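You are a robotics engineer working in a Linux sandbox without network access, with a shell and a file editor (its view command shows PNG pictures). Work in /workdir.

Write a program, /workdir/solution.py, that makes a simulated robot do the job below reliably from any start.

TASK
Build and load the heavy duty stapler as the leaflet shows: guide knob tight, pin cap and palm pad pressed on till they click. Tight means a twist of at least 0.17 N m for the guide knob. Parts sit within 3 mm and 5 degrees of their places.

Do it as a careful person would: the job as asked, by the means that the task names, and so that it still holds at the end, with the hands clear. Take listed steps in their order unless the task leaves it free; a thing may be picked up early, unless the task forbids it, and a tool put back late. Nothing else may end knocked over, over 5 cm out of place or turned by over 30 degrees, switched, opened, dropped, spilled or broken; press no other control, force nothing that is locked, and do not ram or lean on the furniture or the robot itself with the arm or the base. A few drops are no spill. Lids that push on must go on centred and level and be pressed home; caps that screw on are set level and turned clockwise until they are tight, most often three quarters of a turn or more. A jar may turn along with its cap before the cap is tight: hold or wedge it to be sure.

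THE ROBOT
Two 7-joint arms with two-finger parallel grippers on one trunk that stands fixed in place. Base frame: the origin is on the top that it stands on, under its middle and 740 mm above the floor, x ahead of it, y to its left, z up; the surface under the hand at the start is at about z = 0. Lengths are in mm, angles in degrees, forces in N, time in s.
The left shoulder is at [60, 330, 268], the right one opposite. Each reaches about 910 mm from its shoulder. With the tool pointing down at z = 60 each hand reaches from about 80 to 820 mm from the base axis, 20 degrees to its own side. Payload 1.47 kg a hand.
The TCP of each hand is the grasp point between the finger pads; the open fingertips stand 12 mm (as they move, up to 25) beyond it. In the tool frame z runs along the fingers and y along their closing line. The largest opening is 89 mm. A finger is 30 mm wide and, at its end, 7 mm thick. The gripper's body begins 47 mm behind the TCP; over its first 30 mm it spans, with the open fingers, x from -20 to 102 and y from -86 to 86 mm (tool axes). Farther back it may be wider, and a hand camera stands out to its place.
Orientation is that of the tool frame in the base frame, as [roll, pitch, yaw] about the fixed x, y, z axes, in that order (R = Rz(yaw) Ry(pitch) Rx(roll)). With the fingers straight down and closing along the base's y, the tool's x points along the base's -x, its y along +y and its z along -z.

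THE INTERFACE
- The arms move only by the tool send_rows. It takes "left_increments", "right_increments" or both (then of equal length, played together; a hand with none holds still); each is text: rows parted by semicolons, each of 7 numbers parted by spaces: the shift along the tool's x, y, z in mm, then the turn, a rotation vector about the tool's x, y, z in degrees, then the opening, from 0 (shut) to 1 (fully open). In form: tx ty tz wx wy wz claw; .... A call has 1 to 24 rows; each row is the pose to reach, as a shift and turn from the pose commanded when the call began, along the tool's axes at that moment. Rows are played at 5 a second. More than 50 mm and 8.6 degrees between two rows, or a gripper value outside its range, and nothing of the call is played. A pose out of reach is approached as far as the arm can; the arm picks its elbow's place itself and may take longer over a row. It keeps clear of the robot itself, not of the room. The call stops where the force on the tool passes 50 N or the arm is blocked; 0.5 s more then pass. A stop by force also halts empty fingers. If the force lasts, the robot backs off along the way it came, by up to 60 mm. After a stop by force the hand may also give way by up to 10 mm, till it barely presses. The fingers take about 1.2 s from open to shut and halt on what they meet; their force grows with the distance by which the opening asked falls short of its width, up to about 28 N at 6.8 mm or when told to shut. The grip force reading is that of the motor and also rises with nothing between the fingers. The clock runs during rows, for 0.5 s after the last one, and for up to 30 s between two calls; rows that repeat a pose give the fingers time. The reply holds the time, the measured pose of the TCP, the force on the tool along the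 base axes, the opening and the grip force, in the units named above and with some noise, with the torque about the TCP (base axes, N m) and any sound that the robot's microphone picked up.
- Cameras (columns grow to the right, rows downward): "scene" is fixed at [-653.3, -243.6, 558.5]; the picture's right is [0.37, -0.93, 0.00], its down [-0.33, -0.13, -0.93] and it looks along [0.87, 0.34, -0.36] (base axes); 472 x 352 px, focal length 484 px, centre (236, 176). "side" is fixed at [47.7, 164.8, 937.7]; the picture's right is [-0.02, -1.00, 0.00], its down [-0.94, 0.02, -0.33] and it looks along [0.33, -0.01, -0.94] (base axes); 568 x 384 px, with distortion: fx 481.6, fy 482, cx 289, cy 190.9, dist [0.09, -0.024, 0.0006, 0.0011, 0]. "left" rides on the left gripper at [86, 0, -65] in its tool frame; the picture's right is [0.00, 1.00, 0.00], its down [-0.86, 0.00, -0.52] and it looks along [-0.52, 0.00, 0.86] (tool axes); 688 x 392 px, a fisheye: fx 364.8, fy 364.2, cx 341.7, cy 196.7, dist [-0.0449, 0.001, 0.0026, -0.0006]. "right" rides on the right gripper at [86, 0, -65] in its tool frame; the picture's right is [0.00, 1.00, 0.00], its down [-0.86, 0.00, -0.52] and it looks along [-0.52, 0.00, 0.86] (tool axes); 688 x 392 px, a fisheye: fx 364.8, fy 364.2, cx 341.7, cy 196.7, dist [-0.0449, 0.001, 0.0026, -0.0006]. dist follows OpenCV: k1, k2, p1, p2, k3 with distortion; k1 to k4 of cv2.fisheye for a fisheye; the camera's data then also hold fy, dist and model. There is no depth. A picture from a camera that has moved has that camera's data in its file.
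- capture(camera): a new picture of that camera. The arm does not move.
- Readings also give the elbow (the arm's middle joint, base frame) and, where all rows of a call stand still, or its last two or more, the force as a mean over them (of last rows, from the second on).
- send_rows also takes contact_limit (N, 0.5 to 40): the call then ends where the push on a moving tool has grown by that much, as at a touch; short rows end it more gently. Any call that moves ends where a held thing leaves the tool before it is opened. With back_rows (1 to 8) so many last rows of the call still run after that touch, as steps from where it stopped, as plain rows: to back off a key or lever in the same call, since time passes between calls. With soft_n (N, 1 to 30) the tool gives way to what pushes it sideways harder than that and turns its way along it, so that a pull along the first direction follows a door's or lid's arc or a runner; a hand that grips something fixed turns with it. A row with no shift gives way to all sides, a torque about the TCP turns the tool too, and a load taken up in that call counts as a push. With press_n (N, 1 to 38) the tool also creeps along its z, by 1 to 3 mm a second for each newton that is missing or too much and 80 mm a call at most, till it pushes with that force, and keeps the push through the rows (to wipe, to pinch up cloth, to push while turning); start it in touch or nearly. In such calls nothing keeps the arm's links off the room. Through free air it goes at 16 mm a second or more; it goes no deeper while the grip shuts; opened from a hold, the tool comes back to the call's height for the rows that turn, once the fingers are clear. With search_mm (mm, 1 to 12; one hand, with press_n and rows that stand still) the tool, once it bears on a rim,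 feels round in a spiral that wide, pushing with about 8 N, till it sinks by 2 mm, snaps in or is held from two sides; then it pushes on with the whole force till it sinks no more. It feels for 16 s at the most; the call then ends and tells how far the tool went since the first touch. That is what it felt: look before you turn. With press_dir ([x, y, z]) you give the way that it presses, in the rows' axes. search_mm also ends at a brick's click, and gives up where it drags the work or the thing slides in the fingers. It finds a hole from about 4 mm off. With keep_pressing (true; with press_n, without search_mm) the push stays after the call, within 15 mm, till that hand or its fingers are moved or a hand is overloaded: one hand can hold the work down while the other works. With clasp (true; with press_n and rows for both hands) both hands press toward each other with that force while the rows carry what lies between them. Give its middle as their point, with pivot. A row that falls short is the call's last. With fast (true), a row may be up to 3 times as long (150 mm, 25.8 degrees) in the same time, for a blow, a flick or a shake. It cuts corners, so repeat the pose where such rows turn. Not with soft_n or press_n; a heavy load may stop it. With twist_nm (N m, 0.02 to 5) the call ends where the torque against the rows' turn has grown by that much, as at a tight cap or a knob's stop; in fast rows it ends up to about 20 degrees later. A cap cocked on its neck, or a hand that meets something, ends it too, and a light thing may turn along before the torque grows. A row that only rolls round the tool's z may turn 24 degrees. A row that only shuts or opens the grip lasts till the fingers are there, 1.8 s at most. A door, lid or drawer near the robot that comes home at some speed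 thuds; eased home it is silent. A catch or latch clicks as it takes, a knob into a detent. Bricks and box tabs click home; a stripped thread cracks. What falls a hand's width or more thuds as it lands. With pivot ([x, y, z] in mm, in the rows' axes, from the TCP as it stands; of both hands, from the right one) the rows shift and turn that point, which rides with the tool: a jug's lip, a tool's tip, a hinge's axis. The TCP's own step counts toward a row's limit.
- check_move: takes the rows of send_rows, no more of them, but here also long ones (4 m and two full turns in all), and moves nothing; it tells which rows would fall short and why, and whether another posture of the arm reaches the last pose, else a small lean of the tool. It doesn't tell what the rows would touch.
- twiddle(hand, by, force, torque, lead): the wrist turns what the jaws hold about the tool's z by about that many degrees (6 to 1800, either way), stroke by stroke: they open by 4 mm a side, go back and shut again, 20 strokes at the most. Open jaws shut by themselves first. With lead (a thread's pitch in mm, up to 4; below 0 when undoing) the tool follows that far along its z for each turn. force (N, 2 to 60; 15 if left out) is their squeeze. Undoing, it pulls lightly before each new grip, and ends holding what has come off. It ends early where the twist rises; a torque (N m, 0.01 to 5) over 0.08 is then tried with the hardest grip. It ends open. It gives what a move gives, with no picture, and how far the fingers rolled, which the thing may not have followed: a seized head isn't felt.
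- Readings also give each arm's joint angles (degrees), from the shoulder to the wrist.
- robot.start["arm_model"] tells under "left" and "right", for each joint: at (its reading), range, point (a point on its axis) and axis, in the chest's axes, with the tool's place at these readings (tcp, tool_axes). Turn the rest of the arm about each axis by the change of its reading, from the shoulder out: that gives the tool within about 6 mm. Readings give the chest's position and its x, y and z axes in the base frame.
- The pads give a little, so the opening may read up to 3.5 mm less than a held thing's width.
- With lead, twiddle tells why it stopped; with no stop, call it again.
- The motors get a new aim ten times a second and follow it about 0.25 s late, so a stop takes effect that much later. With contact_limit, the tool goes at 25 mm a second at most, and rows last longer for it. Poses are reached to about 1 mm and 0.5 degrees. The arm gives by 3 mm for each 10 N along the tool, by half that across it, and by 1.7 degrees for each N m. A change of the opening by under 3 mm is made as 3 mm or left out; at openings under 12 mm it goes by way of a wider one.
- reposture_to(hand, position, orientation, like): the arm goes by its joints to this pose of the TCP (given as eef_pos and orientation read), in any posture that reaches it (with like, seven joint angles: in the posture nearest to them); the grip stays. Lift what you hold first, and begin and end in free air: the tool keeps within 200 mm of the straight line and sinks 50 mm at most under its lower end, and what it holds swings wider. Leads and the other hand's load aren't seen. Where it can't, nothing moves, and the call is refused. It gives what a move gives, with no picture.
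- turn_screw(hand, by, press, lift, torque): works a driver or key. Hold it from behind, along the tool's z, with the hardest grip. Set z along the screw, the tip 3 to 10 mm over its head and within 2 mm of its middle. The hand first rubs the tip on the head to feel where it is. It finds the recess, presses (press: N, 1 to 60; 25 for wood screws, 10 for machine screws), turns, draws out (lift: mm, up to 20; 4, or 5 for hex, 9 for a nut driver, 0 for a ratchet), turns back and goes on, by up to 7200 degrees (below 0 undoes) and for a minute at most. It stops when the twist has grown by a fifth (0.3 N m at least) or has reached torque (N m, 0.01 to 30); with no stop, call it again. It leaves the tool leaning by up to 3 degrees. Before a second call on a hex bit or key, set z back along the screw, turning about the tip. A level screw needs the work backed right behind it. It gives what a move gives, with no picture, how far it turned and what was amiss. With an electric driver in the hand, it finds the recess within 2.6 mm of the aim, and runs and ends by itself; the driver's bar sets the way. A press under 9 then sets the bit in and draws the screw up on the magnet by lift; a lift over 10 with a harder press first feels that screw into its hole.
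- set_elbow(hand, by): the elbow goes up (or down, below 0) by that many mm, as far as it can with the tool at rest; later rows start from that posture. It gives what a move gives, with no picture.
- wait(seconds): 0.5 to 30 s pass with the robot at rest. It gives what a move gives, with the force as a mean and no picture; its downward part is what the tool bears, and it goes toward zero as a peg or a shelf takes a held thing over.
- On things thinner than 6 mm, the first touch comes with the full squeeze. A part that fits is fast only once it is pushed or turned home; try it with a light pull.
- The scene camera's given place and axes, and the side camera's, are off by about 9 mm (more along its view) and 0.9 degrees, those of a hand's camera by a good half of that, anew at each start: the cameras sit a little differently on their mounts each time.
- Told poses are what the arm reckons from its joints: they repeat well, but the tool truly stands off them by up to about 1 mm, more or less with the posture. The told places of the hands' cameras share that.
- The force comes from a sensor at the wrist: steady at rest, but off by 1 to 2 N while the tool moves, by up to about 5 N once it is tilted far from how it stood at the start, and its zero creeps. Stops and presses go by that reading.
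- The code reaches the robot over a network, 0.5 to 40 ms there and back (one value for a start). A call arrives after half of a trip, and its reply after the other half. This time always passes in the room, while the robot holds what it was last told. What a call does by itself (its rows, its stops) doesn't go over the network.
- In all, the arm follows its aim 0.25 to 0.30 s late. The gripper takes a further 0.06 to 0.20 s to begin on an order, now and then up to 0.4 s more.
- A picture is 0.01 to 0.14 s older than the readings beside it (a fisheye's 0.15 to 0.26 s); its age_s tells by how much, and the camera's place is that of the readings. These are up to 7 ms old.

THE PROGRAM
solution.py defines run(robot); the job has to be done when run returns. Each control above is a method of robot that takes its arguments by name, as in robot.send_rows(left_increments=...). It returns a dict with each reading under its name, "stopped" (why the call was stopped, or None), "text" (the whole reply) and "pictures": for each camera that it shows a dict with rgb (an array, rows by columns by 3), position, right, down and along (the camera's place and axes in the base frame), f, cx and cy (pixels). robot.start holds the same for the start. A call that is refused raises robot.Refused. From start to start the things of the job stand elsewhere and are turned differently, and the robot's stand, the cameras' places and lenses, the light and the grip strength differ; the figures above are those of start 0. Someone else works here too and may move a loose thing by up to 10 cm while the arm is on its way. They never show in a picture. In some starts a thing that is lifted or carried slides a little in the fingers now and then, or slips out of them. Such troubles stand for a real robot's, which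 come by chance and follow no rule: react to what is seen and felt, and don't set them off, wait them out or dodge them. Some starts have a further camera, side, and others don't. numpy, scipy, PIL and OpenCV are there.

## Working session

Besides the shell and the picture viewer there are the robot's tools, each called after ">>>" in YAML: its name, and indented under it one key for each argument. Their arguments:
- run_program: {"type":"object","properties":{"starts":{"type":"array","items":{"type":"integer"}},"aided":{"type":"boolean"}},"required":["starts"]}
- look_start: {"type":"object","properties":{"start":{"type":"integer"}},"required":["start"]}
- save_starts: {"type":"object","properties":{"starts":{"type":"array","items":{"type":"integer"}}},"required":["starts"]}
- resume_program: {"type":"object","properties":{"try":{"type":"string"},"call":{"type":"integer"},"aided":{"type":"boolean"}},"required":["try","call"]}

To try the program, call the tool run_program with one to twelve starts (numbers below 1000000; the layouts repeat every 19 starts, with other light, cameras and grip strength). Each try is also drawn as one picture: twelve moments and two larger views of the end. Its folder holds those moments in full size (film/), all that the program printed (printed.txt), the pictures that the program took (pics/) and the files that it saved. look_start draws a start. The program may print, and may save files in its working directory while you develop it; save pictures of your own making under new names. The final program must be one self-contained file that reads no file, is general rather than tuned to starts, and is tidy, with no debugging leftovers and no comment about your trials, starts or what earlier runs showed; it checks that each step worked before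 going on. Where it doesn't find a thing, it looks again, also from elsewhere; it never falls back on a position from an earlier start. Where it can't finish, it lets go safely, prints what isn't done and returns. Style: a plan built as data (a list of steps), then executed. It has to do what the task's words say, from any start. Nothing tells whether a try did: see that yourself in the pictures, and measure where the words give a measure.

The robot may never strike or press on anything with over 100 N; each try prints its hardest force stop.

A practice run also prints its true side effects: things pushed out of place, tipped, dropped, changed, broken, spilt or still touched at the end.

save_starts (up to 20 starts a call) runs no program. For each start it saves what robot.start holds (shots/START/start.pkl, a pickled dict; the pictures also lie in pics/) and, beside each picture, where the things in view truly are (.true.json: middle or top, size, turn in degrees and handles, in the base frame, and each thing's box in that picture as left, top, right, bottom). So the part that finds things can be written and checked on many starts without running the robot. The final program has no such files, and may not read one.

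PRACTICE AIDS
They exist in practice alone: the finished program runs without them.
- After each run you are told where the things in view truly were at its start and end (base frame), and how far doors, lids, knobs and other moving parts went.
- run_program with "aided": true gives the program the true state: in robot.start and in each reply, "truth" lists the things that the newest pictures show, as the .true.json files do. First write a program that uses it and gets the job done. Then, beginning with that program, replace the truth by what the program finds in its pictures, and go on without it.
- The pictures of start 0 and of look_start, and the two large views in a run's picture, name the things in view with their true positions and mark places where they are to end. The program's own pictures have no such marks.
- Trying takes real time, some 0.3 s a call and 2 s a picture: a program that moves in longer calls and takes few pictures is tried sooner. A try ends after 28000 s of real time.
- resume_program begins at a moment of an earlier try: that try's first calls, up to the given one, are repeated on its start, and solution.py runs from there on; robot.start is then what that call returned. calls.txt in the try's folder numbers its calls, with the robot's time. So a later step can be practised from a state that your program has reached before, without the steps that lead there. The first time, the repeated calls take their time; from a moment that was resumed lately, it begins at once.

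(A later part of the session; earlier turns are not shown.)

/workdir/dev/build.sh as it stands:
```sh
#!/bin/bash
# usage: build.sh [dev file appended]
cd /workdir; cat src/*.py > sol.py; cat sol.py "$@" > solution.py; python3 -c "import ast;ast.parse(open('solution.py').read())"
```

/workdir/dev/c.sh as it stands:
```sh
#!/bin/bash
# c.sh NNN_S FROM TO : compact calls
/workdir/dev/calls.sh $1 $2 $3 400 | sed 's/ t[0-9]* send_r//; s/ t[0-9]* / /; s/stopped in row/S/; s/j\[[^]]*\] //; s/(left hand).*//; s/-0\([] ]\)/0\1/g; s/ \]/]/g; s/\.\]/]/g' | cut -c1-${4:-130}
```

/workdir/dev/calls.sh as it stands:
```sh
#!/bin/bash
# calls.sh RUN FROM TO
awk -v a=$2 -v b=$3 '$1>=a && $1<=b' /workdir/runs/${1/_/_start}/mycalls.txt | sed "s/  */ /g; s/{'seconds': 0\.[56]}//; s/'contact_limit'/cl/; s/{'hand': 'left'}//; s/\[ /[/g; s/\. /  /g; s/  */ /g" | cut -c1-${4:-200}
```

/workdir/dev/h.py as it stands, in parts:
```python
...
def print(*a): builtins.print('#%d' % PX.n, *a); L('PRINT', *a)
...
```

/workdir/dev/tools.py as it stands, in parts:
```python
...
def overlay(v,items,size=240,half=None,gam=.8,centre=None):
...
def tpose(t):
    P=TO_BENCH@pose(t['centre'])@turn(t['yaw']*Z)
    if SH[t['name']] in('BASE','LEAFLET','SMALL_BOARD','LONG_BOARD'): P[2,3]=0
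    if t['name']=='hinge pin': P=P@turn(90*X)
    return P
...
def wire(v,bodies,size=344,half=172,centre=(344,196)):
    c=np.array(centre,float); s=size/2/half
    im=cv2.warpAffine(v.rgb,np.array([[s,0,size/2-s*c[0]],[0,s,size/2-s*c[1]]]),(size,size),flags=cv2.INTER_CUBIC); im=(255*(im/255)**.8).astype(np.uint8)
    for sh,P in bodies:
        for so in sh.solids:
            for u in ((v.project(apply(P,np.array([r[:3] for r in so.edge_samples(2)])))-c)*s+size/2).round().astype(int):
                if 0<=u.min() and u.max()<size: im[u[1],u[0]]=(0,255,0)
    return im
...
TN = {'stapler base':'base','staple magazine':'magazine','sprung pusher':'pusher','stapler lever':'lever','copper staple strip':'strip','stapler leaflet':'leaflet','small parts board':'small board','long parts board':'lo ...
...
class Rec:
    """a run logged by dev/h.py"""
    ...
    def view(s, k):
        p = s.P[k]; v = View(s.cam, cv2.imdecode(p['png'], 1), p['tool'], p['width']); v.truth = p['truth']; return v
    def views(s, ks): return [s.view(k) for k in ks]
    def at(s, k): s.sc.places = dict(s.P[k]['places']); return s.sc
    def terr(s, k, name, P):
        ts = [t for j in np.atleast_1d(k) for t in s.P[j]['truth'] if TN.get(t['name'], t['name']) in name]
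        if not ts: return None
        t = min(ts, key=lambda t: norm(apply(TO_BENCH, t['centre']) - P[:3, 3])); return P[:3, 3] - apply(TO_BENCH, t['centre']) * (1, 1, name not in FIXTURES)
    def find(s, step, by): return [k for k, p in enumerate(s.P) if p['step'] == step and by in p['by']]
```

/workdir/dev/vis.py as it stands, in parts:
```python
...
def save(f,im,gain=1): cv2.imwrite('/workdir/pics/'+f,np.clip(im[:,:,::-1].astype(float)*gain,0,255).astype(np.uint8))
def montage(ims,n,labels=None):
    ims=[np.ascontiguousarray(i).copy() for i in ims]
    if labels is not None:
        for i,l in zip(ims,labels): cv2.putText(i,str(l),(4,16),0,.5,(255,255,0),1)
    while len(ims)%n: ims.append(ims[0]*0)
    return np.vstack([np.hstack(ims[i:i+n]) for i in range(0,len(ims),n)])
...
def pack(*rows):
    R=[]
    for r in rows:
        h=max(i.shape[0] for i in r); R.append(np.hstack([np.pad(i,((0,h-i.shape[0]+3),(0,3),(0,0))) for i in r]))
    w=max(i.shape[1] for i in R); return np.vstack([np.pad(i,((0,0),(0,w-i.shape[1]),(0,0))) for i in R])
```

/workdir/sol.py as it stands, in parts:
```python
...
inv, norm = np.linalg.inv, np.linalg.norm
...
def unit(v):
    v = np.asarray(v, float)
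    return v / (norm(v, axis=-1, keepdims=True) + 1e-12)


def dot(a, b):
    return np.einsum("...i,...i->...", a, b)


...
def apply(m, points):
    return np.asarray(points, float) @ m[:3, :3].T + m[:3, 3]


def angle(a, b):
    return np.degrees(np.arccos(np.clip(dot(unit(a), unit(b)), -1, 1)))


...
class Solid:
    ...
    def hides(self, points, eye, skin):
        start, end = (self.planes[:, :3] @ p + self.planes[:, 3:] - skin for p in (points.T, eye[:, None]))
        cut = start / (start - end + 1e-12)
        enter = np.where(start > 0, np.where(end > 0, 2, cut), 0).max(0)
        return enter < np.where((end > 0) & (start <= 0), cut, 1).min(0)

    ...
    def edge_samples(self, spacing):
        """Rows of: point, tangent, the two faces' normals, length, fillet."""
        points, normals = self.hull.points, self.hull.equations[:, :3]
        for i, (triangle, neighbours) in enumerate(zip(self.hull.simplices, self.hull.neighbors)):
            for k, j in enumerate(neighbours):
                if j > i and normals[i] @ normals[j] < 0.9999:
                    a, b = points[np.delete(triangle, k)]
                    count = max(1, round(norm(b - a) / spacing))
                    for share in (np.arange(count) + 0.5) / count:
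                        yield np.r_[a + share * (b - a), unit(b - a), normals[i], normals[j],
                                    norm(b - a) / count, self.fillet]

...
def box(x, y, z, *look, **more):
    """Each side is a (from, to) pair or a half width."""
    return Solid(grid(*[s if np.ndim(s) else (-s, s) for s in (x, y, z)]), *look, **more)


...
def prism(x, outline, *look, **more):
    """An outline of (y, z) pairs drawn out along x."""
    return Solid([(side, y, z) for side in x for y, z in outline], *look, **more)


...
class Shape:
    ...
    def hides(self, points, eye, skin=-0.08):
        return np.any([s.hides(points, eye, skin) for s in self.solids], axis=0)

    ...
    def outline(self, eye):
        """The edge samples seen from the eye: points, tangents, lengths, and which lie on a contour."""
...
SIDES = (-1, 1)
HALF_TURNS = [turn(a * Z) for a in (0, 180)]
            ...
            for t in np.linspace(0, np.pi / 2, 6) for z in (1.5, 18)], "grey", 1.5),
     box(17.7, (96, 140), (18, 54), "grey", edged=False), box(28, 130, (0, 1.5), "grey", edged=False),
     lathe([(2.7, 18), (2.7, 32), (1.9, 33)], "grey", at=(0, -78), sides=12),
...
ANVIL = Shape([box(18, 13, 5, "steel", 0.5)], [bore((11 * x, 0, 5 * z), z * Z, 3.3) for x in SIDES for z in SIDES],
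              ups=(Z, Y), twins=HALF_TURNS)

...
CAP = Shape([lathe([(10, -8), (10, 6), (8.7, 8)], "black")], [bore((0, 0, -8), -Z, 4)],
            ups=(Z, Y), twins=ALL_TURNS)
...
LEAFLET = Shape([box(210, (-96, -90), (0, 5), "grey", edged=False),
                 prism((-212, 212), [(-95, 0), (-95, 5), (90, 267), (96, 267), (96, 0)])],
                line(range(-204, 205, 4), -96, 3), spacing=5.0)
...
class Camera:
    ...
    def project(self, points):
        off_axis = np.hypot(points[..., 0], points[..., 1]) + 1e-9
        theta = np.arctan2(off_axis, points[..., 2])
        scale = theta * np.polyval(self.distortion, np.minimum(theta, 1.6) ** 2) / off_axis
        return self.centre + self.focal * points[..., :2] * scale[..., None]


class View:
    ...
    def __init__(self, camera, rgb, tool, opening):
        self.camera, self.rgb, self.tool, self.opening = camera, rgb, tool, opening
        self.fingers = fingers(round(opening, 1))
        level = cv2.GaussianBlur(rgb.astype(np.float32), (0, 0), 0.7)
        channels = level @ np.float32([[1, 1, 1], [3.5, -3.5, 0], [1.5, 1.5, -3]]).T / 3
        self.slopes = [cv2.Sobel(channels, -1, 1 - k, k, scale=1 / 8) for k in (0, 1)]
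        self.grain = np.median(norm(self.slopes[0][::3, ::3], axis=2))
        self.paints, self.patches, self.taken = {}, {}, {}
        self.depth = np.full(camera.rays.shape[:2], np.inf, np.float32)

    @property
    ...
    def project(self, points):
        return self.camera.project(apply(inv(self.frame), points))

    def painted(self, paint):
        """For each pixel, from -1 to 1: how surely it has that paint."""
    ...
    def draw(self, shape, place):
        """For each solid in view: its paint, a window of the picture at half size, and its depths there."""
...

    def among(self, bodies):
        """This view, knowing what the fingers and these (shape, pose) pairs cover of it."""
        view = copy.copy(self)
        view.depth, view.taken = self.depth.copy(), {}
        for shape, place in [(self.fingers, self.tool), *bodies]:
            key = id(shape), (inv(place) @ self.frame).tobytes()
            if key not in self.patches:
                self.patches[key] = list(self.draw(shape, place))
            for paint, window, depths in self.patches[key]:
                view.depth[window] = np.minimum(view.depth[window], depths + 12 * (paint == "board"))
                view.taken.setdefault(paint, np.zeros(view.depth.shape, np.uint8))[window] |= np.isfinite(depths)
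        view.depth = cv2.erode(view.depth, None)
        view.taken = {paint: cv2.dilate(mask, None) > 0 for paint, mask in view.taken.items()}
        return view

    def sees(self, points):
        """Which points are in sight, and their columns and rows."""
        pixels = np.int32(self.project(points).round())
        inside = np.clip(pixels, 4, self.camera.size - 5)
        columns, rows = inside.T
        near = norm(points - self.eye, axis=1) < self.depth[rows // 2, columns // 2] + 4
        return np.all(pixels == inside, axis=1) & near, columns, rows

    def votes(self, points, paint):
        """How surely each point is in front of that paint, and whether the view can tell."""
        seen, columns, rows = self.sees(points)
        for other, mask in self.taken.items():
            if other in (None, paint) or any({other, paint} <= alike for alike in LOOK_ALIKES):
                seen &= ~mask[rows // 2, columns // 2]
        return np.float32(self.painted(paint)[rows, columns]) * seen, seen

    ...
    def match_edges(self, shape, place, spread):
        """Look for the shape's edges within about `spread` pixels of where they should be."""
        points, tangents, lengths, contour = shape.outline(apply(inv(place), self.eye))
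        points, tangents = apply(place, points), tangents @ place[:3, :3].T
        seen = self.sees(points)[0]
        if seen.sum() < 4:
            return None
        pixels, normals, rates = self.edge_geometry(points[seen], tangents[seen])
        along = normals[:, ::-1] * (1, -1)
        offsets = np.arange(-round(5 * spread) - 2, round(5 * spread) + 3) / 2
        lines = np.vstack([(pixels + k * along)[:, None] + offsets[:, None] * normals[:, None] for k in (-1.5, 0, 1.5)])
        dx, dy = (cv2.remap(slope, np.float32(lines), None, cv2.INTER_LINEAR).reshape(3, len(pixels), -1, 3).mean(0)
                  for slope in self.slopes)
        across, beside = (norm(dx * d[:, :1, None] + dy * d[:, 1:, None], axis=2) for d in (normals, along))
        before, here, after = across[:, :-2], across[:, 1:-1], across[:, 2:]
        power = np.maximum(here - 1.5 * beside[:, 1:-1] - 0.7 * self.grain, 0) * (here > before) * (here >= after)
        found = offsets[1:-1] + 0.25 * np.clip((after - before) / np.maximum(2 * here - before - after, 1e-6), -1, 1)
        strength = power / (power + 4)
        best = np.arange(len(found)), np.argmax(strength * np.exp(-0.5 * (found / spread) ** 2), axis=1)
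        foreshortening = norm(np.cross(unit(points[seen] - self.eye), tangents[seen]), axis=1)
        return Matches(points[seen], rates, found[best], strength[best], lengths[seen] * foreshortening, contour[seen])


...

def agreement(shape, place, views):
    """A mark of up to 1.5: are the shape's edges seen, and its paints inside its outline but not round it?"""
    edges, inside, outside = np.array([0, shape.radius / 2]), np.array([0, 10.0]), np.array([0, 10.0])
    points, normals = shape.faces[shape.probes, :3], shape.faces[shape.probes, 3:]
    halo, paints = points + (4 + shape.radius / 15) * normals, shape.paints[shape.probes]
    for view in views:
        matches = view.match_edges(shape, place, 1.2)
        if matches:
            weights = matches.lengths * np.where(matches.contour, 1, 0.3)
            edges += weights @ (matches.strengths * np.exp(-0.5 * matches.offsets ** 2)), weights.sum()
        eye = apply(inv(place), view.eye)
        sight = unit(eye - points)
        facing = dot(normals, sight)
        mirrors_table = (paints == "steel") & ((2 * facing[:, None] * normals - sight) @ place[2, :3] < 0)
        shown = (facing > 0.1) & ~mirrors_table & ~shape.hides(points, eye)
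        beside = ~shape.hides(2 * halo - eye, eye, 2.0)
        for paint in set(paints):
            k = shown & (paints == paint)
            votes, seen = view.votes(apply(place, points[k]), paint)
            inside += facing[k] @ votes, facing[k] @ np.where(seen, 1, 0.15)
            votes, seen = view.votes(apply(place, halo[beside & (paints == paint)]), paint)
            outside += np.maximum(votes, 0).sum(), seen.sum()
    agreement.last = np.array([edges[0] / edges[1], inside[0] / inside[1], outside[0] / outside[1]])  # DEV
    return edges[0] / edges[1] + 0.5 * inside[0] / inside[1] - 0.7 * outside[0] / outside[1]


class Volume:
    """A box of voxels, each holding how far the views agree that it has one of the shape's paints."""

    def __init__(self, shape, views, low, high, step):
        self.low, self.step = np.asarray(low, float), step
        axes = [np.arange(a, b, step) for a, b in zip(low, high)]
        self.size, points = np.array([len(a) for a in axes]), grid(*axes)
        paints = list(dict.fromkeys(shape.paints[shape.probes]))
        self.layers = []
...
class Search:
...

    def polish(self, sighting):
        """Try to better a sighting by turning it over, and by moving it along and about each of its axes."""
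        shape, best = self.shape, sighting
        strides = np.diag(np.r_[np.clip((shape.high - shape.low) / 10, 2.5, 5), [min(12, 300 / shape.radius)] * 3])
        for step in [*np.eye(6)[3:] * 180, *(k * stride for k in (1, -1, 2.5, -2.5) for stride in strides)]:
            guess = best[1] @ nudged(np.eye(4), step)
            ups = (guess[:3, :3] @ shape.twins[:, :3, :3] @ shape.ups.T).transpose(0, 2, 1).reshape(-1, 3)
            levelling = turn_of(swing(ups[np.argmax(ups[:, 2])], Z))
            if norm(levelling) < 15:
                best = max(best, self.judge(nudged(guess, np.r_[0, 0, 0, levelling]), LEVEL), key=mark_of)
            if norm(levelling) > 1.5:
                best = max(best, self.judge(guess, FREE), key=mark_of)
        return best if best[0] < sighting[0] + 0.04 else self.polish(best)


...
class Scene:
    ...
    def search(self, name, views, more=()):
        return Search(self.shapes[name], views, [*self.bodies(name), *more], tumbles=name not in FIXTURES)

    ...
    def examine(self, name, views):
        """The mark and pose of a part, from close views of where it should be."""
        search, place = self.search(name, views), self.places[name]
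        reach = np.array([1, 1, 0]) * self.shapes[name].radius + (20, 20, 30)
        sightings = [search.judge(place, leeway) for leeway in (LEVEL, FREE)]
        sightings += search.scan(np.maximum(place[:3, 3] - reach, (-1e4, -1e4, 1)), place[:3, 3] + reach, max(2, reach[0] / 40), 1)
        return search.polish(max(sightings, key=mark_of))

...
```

```bash
cd /workdir
cat > dev/stat.py <<'E'
import re,glob,sys,collections,numpy as np
D=collections.defaultdict(list)
for f in [f for a in sys.argv[1:] for f in glob.glob(f'/workdir/runs/{a}*/log.txt')]:
    for l in open(f):
        m=re.search(r'examine (.*?) (-?\d\.\d\d) .*err\[(.*?)\]',l)
        if m:
            e=np.linalg.norm([float(x) for x in m[3].split()]); D[m[1].split()[-1],'home' if 'HOME' in l else 'loose'].append((float(m[2]),e))
for k,v in sorted(D.items()):
    ok=sorted(m for m,e in v if e<2.6); print(*k,len(ok),ok[:3],ok[len(ok)//2:][:1],'BAD',[(m,round(e)) for m,e in v if e>=2.6])
E
python3 dev/stat.py 029; cd dev; cat > t1.py <<'E'
from tools import *
ims=[]
r=Rec('029_1'); k=r.find('pin cap','pick')[0]; v=r.view(k); sc=r.at(k); ims.append(overlay(v,[(CAP,sc.places['pin cap'])],300,half=90,gam=.6))
for j in range(k-3,k+1): print('%.2f'%agreement(CAP,sc.places['pin cap'],sc.search('pin cap',[r.view(j)]).views),agreement.last)
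r=Rec('029_7'); sc=r.at(17); ims.append(overlay(r.view(17),[(ANVIL,r.P[19]['places']['anvil']),(LEAFLET,sc.places['leaflet'])],300,half=120,gam=.6))
ims.append(wire(r.view(5),[(LEAFLET,sc.places['leaflet'])],300,196))
t=[t for t in r.P[0]['truth'] if t['name']=='anvil'][0]; ims.append(overlay(r.view(0),[(ANVIL,tpose(t))],300,half=50,gam=.7))
r=Rec('029_0'); ims2=[cv2.resize(r.view(k).rgb,(400,228),interpolation=cv2.INTER_AREA) for k in (79,80,81)]
save('t1.png',pack(ims,ims2))
E
python3 t1.py
```

```text
anvil home 8 [0.3, 0.31, 0.33] [0.37] BAD []
anvil loose 8 [0.66, 0.71, 0.82] [0.85] BAD [(0.41, 349), (0.38, 342), (0.36, 356), (0.35, 344)]
cap home 4 [0.3, 0.31, 0.34] [0.34] BAD []
cap loose 9 [0.83, 0.98, 1.03] [1.09] BAD [(-0.44, 70)]
guide home 8 [0.87, 0.9, 0.93] [0.94] BAD []
guide loose 9 [0.9, 0.94, 0.96] [1.0] BAD []
knob home 8 [0.43, 0.44, 0.45] [0.47] BAD []
knob loose 12 [0.72, 0.74, 0.75] [0.85] BAD [(0.06, 58)]
lever home 5 [1.07, 1.08, 1.12] [1.12] BAD []
lever loose 5 [1.03, 1.04, 1.08] [1.08] BAD []
magazine home 10 [0.57, 0.59, 0.59] [0.61] BAD [(0.63, 18), (0.65, 18), (0.64, 19), (0.6, 13), (0.6, 14), (0.66, 20), (0.62, 22)]
magazine loose 13 [0.96, 0.98, 0.98] [1.01] BAD [(0.5, 22), (0.85, 11), (0.87, 23)]
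pad home 2 [1.23, 1.24] [1.24] BAD []
pad loose 2 [1.15, 1.19] [1.19] BAD []
pin home 5 [0.56, 0.58, 0.61] [0.61] BAD []
pin loose 5 [0.83, 0.87, 0.91] [0.91] BAD []
pusher home 5 [0.8, 0.83, 0.84] [0.84] BAD []
pusher loose 5 [0.82, 0.82, 0.88] [0.88] BAD []
spring home 8 [0.37, 0.41, 0.41] [0.42] BAD []
spring loose 10 [0.47, 0.77, 0.79] [0.83] BAD []
strip home 10 [0.78, 0.82, 0.82] [0.86] BAD []
strip loose 12 [0.76, 0.77, 0.78] [0.82] BAD []
1.08 [0.65 0.85 0.  ]
0.88 [0.71 0.34 0.  ]
1.04 [0.63 0.81 0.  ]
0.22 [0.13 0.75 0.42]
```

View /workdir/pics/t1.png

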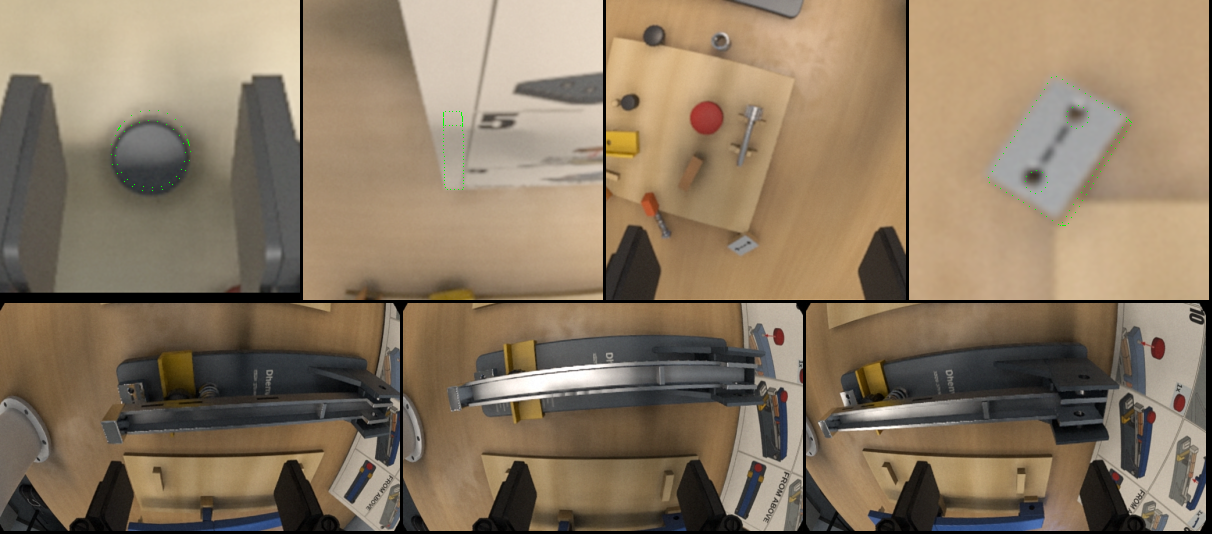

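```bash
cd /workdir/dev; cat > t2.py <<'E'
from tools import *
ims=[]
for s in (0,1,2,3,4,7,10,16):
    r=Rec('029_%d'%s); P=r.P[17]['places']; print(s,[r.terr(range(8),n,P[n]).round().tolist()[:2] for n in ('leaflet','small board','long board')], P['leaflet'][:2,3].round(), len([k for k in range(12) if 'calibrate' not in r.P[k]['by']]))
r=Rec('029_7'); P=r.P[17]['places']
for k in (3,4):
    v=r.view(k); im=v.rgb.copy()
    for u in v.project(apply(P['leaflet'],LEAFLET.solids[1].frame)).round().astype(int): cv2.circle(im,tuple(u),2,(0,255,0),-1)
    ims+=[cv2.resize(im,(344,196),interpolation=cv2.INTER_AREA),cv2.resize(np.uint8(np.dstack([(v.painted('grey')+1)*127]*3)),(344,196))]
save('t1.png',montage(ims,4))
E
python3 t2.py
```

```text
0 [[10.0, 2.0], [-0.0, -0.0], [1.0, 1.0]] [-342.  427.] 7
1 [[8.0, 5.0], [-1.0, -1.0], [1.0, 0.0]] [-292.  419.] 7
2 [[12.0, 1.0], [1.0, 0.0], [2.0, -1.0]] [-326.  422.] 7
3 [[-0.0, 1.0], [-2.0, -1.0], [-1.0, 1.0]] [-289.  418.] 7
4 [[5.0, 2.0], [0.0, -0.0], [1.0, 1.0]] [-316.  413.] 7
7 [[10.0, 2.0], [-0.0, -0.0], [1.0, -0.0]] [-355.  417.] 7
10 [[3.0, 1.0], [-0.0, -1.0], [1.0, 0.0]] [-297.  414.] 7
16 [[-1.0, 1.0], [-0.0, -0.0], [1.0, -0.0]] [-353.  415.] 7
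```

View /workdir/pics/t1.png

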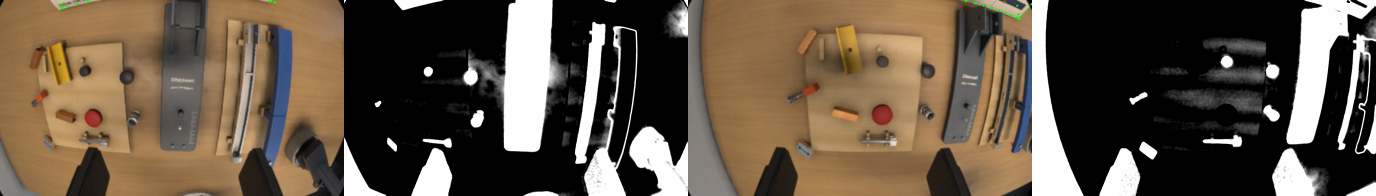

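```bash
cd /workdir; for f in runs/029*/mycalls.txt; do grep -B2 "left the tool" $f | sed "s/  */ /g; s/ f\[.* w/ w/; s/j\[[^]]*\]//; s/(left.*//; s/send_r//"; done; grep -h "load slid" runs/029*/log.txt | awk '$6>1.4' | cut -c1-100 | sed 's/  */ /g'; grep -c "load slid" runs/029*/log.txt | tr '\n' ' '; cd dev; python3 - <<'E'
from tools import *
for s in (0,1,2,3,4,7,10,16):
    r=Rec('029_%d'%s)
    for k,p in enumerate(r.P):
        if p['by'][-2:]==['seat','look_at_load'] or p['by'][-3:-1]==['seat','look_at_load']:
            P=p['tool']@inv(p['grasp']); e=r.terr(k,p['step'],P)
            if e is None or norm(e)>1.9: print(s,k,p['step'],e,[t['tilt'] for t in p['truth'] if TN.get(t['name'],t['name']) in p['step']],round(angle(P[:3,2],Z)))
E
```

```text
508 t746  {'contact_limit': 5} [-740.6 238.7 42. ] w31.5  
509 t747  [-740.6 238.8 42.1] w17.5  
510 t749  {'contact_limit': 9} [-740.9 238.9 62.1] w0.0  stopped in row 5 
227 t347  {'contact_limit': 9} [-741.3 164.5 47.3] w24.8  
228 t352  [-742. 180.9 66.6] w24.8  
229 t358  [-744.7 179.3 64.3] w0.0  stopped in row 24 
--
1106 t1627  {'contact_limit': 3} [-586.8 207.6 60.4] w0.0 stopped in row 10 (right hand): the force on the tool change 
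1107 t1632  [-534.9 162.4 71.6] w20.0  
1108 t1635  [-435.1 221.7 88.6] w0.0  stopped in row 13 
775 t1146  {'contact_limit': 5} [-759.2 -21.7 29.9] w35.7  
776 t1148  [-759.2 -21.7 30. ] w21.9  
777 t1149  {'contact_limit': 9} [-758.8 -21.4 50.3] w0.0  stopped in row 5 
#587 t856 p69 load slid 2.3 err[0.1 0.1 1.2] tilt 1/0 w12.9
#147 t214 p29 load slid 2.8 err[ 0.5 -0.2 0. ] tilt 0/1 w79.9
#418 t590 p45 load slid 2.0 err[-0.4 -1.9 0. ] tilt 10/1 w18.5
#761 t1066 p97 load slid 2.0 err[ 0.9 0.6 -1. ] tilt 89/90 w17.5
runs/029_start0/log.txt:8 runs/029_start1/log.txt:11 runs/029_start10/log.txt:11 runs/029_start16/log.txt:17 runs/029_start2/log.txt:14 runs/029_start3/log.txt:10 runs/029_start4/log.txt:13 runs/029_start7/log.txt:7 
```

```bash
cd /workdir; python3 - <<'E'
def sub(p,*pairs):
    s=open(p).read()
    for a,b in pairs:
        assert s.count(a)==1,(p,a,s.count(a)); s=s.replace(a,b)
    open(p,'w').write(s)
open('dev/ed.py','w').write('''def sub(p,*pairs):
    import glob; p=glob.glob('/workdir/src/%s*'%p)[0] if '/' not in p else p
    s=open(p).read()
    for x in pairs:
        if len(x)==2:
            a,b=x; assert s.count(a)==1,(p,a,s.count(a)); s=s.replace(a,b)
        else:
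            a,e,b=x; assert s.count(a)==1,(p,a,s.count(a)); i=s.index(a); j=s.index(e,i) if e else len(s); s=s[:i]+b+s[j:]
    open(p,'w').write(s)
''')
E
cd dev; python3 - <<'E'
from ed import sub
sub('20',("norm(b - a) / count, self.fillet]","min(norm(b - a), np.sqrt(30 * norm(b - a))) / count, self.fillet]"),
 ("the two faces' normals, length, fillet.","the two faces' normals, length (long edges count less), fillet."),
 ("prism((-212, 212)","prism((-232, 232)"),
 ('''box(17.7, (96, 140), (18, 54), "grey", edged=False), box(28, 130, (0, 1.5), "grey", edged=False),''',
  '''box(17.7, (96, 140), (18, 54), "grey", edged=False), box(17.7, (135.6, 140), (54, 66), "grey", edged=False),
     box(28, 130, (0, 1.5), "grey", edged=False),'''),
 ("ups=(Z, Y), twins=HALF_TURNS)","ups=(Z, Y, -Z), twins=HALF_TURNS)"))
sub('40',('''        self.paints, self.patches, self.taken = {}, {}, {}
''','''        self.paints, self.patches, self.taken = {}, {}, {}
        self.known_edges = np.zeros(rgb.shape[:2], np.uint8)
'''),
('''    def among(''','''    def sees(''','''    def strokes(self, shape, place):
        """The ends, in the picture, of short lines along the shape's edges."""
        points, tangents = shape.outline(apply(inv(place), self.eye))[:2]
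        ends = points[:, None] + 0.6 * shape.spacing * np.reshape(SIDES, (2, 1)) * tangents[:, None]
        return np.int32(self.project(apply(place, ends)).round())

    def among(self, bodies):
        """This view, knowing what the fingers and these (shape, pose) pairs cover of it."""
        view = copy.copy(self)
        view.depth, view.known_edges, view.taken = self.depth.copy(), self.known_edges.copy(), {}
        for shape, place in [(self.fingers, self.tool), *bodies]:
            key = id(shape), (inv(place) @ self.frame).tobytes()
            if key not in self.patches:
                self.patches[key] = list(self.draw(shape, place)), list(self.strokes(shape, place))
            patches, strokes = self.patches[key]
            cv2.polylines(view.known_edges, strokes, False, 1, 3)
            for paint, window, depths in patches:
                view.depth[window] = np.minimum(view.depth[window], depths + 12 * (paint == "board"))
                view.taken.setdefault(paint, np.zeros(view.depth.shape, np.uint8))[window] |= np.isfinite(depths)
        view.depth = cv2.erode(view.depth, None)
        view.taken = {paint: cv2.dilate(mask, None) > 0 for paint, mask in view.taken.items()}
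        return view

'''),
('''        seen = self.sees(points)[0]
        if seen.sum() < 4:''','''        seen, columns, rows = self.sees(points)
        lengths = lengths * np.where(self.known_edges[rows, columns], 0.15, 1)
        if seen.sum() < 4:'''))
sub('45',('''def agreement(''','''class Volume''','''def agreement(shape, place, views):
    """A mark of about 1 for a good match: are the shape's edges seen, and its paints in its outline but not round it?

    In front of something of like paint, the edges count for the paint too.
    """
    edges, inside, outside = np.array([0, shape.radius / 2]), np.array([0, 0, 10.0]), np.array([0, 10.0])
    points, normals = shape.faces[shape.probes, :3], shape.faces[shape.probes, 3:]
    halo, paints = points + (4 + shape.radius / 15) * normals, shape.paints[shape.probes]
    for view in views:
        matches = view.match_edges(shape, place, 1.2)
        if matches:
            weights = matches.lengths * np.where(matches.contour, 1, 0.3)
            edges += weights @ (matches.strengths * np.exp(-0.5 * matches.offsets ** 2)), weights.sum()
        eye = apply(inv(place), view.eye)
        sight = unit(eye - points)
        facing = dot(normals, sight)
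        mirrors_table = (paints == "steel") & ((2 * facing[:, None] * normals - sight) @ place[2, :3] < 0)
        shown = (facing > 0.1) & ~mirrors_table & ~shape.hides(points, eye)
        beside = ~shape.hides(2 * halo - eye, eye, 2.0)
        in_sight = view.sees(apply(place, points))[0]
        for paint in set(paints):
            k = shown & (paints == paint)
            votes, told = view.votes(apply(place, points[k]), paint)
            inside += np.array([votes, in_sight[k] & ~told, np.where(in_sight[k], 1, 0.15)]) @ facing[k]
            votes, told = view.votes(apply(place, halo[beside & (paints == paint)]), paint)
            outside += np.maximum(votes, 0).sum(), told.sum()
    edges = edges[0] / edges[1]
    agreement.last = np.array([edges, inside[0] / inside[2], outside[0] / outside[1]])  # DEV
    return edges + (0.5 * inside[0] + 0.8 * edges * inside[1]) / inside[2] - 0.7 * outside[0] / outside[1]


'''),
('''    def polish(''','''            guess = best[1]''','''    def polish(self, sighting):
        """Try to better a sighting by turning it over, and by moving it along and about each of its axes."""
        shape, best = self.shape, sighting
        strides = np.diag(np.r_[np.clip((shape.high - shape.low) / 10, 2.5, 4), [min(12, 300 / shape.radius)] * 3])
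        flips = np.eye(6)[3:] * 180
        lengthwise = [s * k * strides[1] for k in range(2, int(shape.radius / 18)) for s in SIDES]
        for step in [*flips, *(k * stride for k in (1, -1, 2.5, -2.5) for stride in strides), *lengthwise, *flips]:
'''))
E
cd ..; bash dev/build.sh; cd dev; cat > e1.py <<'E'
# offline examine of all close-view groups: e1.py NAME-REGEX RUNS...
from tools import *
np.set_printoptions(precision=0)
def groups(r):
    k=0
    while k<len(r.P):
        p=r.P[k]
        if 'close_views' in p['by'] and 'calibrate' not in p['by'] and ('locate' in p['by'] or 'check' in p['by']) and k+2<len(r.P):
            n=1
            while k+n<len(r.P) and r.P[k+n]['by']==p['by'] and all(np.array_equal(r.P[k+n]['places'].get(x),p['places'][x]) for x in p['places']): n+=1
            yield list(range(k,k+n)),'check' in p['by']; k+=n
        else: k+=1
if __name__=='__main__':
  for d in sys.argv[2:]:
    r=Rec(d); o=[]
    for ks,chk in groups(r):
        n=r.P[ks[0]]['step']
        if not re.search(sys.argv[1],n) or n not in r.P[ks[0]]['places']: continue
        sc=r.at(ks[0]); m,P=sc.examine(n,r.views(ks)); e=r.terr(ks[-1:],n,P); t=[t for t in r.P[ks[-1]]['truth'] if TN.get(t['name'],t['name']) in n]
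        fl=n=='magazine' and angle(P[:3,1],tpose(t[0])[:3,1])>90
        o.append('%s%s %.2f%s%s'%(n.split()[-1][:3],'*'*chk,m,' ERR%s'%(e is not None and round(norm(e))) if e is None or norm(e)>2.2 else '',' FLIP'*int(fl)))
    print(d,', '.join(o),flush=True)
E
cat > p2.sh <<'E'
#!/bin/bash
# p2.sh "script args" RUNNO : runs the script on all starts of that run, 2 at a time
export OMP_NUM_THREADS=1 OPENBLAS_NUM_THREADS=1; cd /workdir/dev; c="$1"; shift
for r in "$@"; do ls -d ../runs/${r}_*; done | sed 's#.*/##; s/start//' | xargs -P2 -n1 python3 $c 2>&1
E
chmod +x p2.sh; time ./p2.sh "e1.py magaz|anvil|cap|spring|knob" 029
```

```text
029_1 anv 0.84, anv* 0.58, kno 0.89, kno* 0.84, spr 0.79, spr* 0.69, mag 0.98, mag* 0.75, cap 1.10, cap 1.09, cap 1.05
029_0 anv 0.71, anv* 0.67, kno 0.06 ERR58, kno 0.88, kno* 0.84, spr 0.48, spr 0.90, spr 0.90, spr* 0.69, mag 1.00, mag* 0.73, mag 0.76, mag 0.97, mag 0.98, mag* 0.76, mag 0.76
029_10 anv 0.82, anv* 0.64, kno 0.76, kno 0.85, kno 0.76, kno 0.85, kno* 0.80, spr 0.77, spr* 0.68, mag 0.98, mag* 0.74, mag 0.60 ERR21 FLIP, mag 0.92, mag* 0.71, cap 1.09, cap -0.44 ERR70, cap 0.98, cap 0.87
029_16 anv 0.81, anv* 0.92, kno 0.92, kno* 0.85, spr 0.93, spr* 0.72, mag 1.05, mag* 0.80, cap 1.12, cap* 0.63
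029_3 anv 0.65, anv* 0.57, kno 0.88, kno* 0.86, spr 0.82, spr* 0.58, mag 0.98, mag 0.75 ERR21 FLIP, mag 0.98
029_2 anv 0.98, anv* 0.61, kno 0.72, kno 0.84, kno* 0.81, spr 0.84, spr* 0.67, mag 0.94, mag* 0.74, mag 0.70, mag 0.94, mag* 0.74, cap 1.11, cap* 0.59, cap 0.59
029_4 anv 0.84, anv* 0.73, kno 0.80, kno* 0.46 ERR10, spr 0.85, spr* 0.72, mag 1.02, mag* 0.79, cap 1.03, cap* 0.51
029_7 anv 0.14 ERR462, anv 0.45 ERR341, anv 0.30 ERR339, anv 0.47 ERR339, anv 0.96, anv* 0.73, kno 0.76, kno* 0.86, spr 0.84, spr* 0.67, mag 0.94, mag* 0.72, mag 0.73, mag 0.75 ERR23 FLIP, mag* 0.88, mag 0.96, mag 0.97
real	3m25.168s
user	5m51.824s
sys	0m0.953s
```

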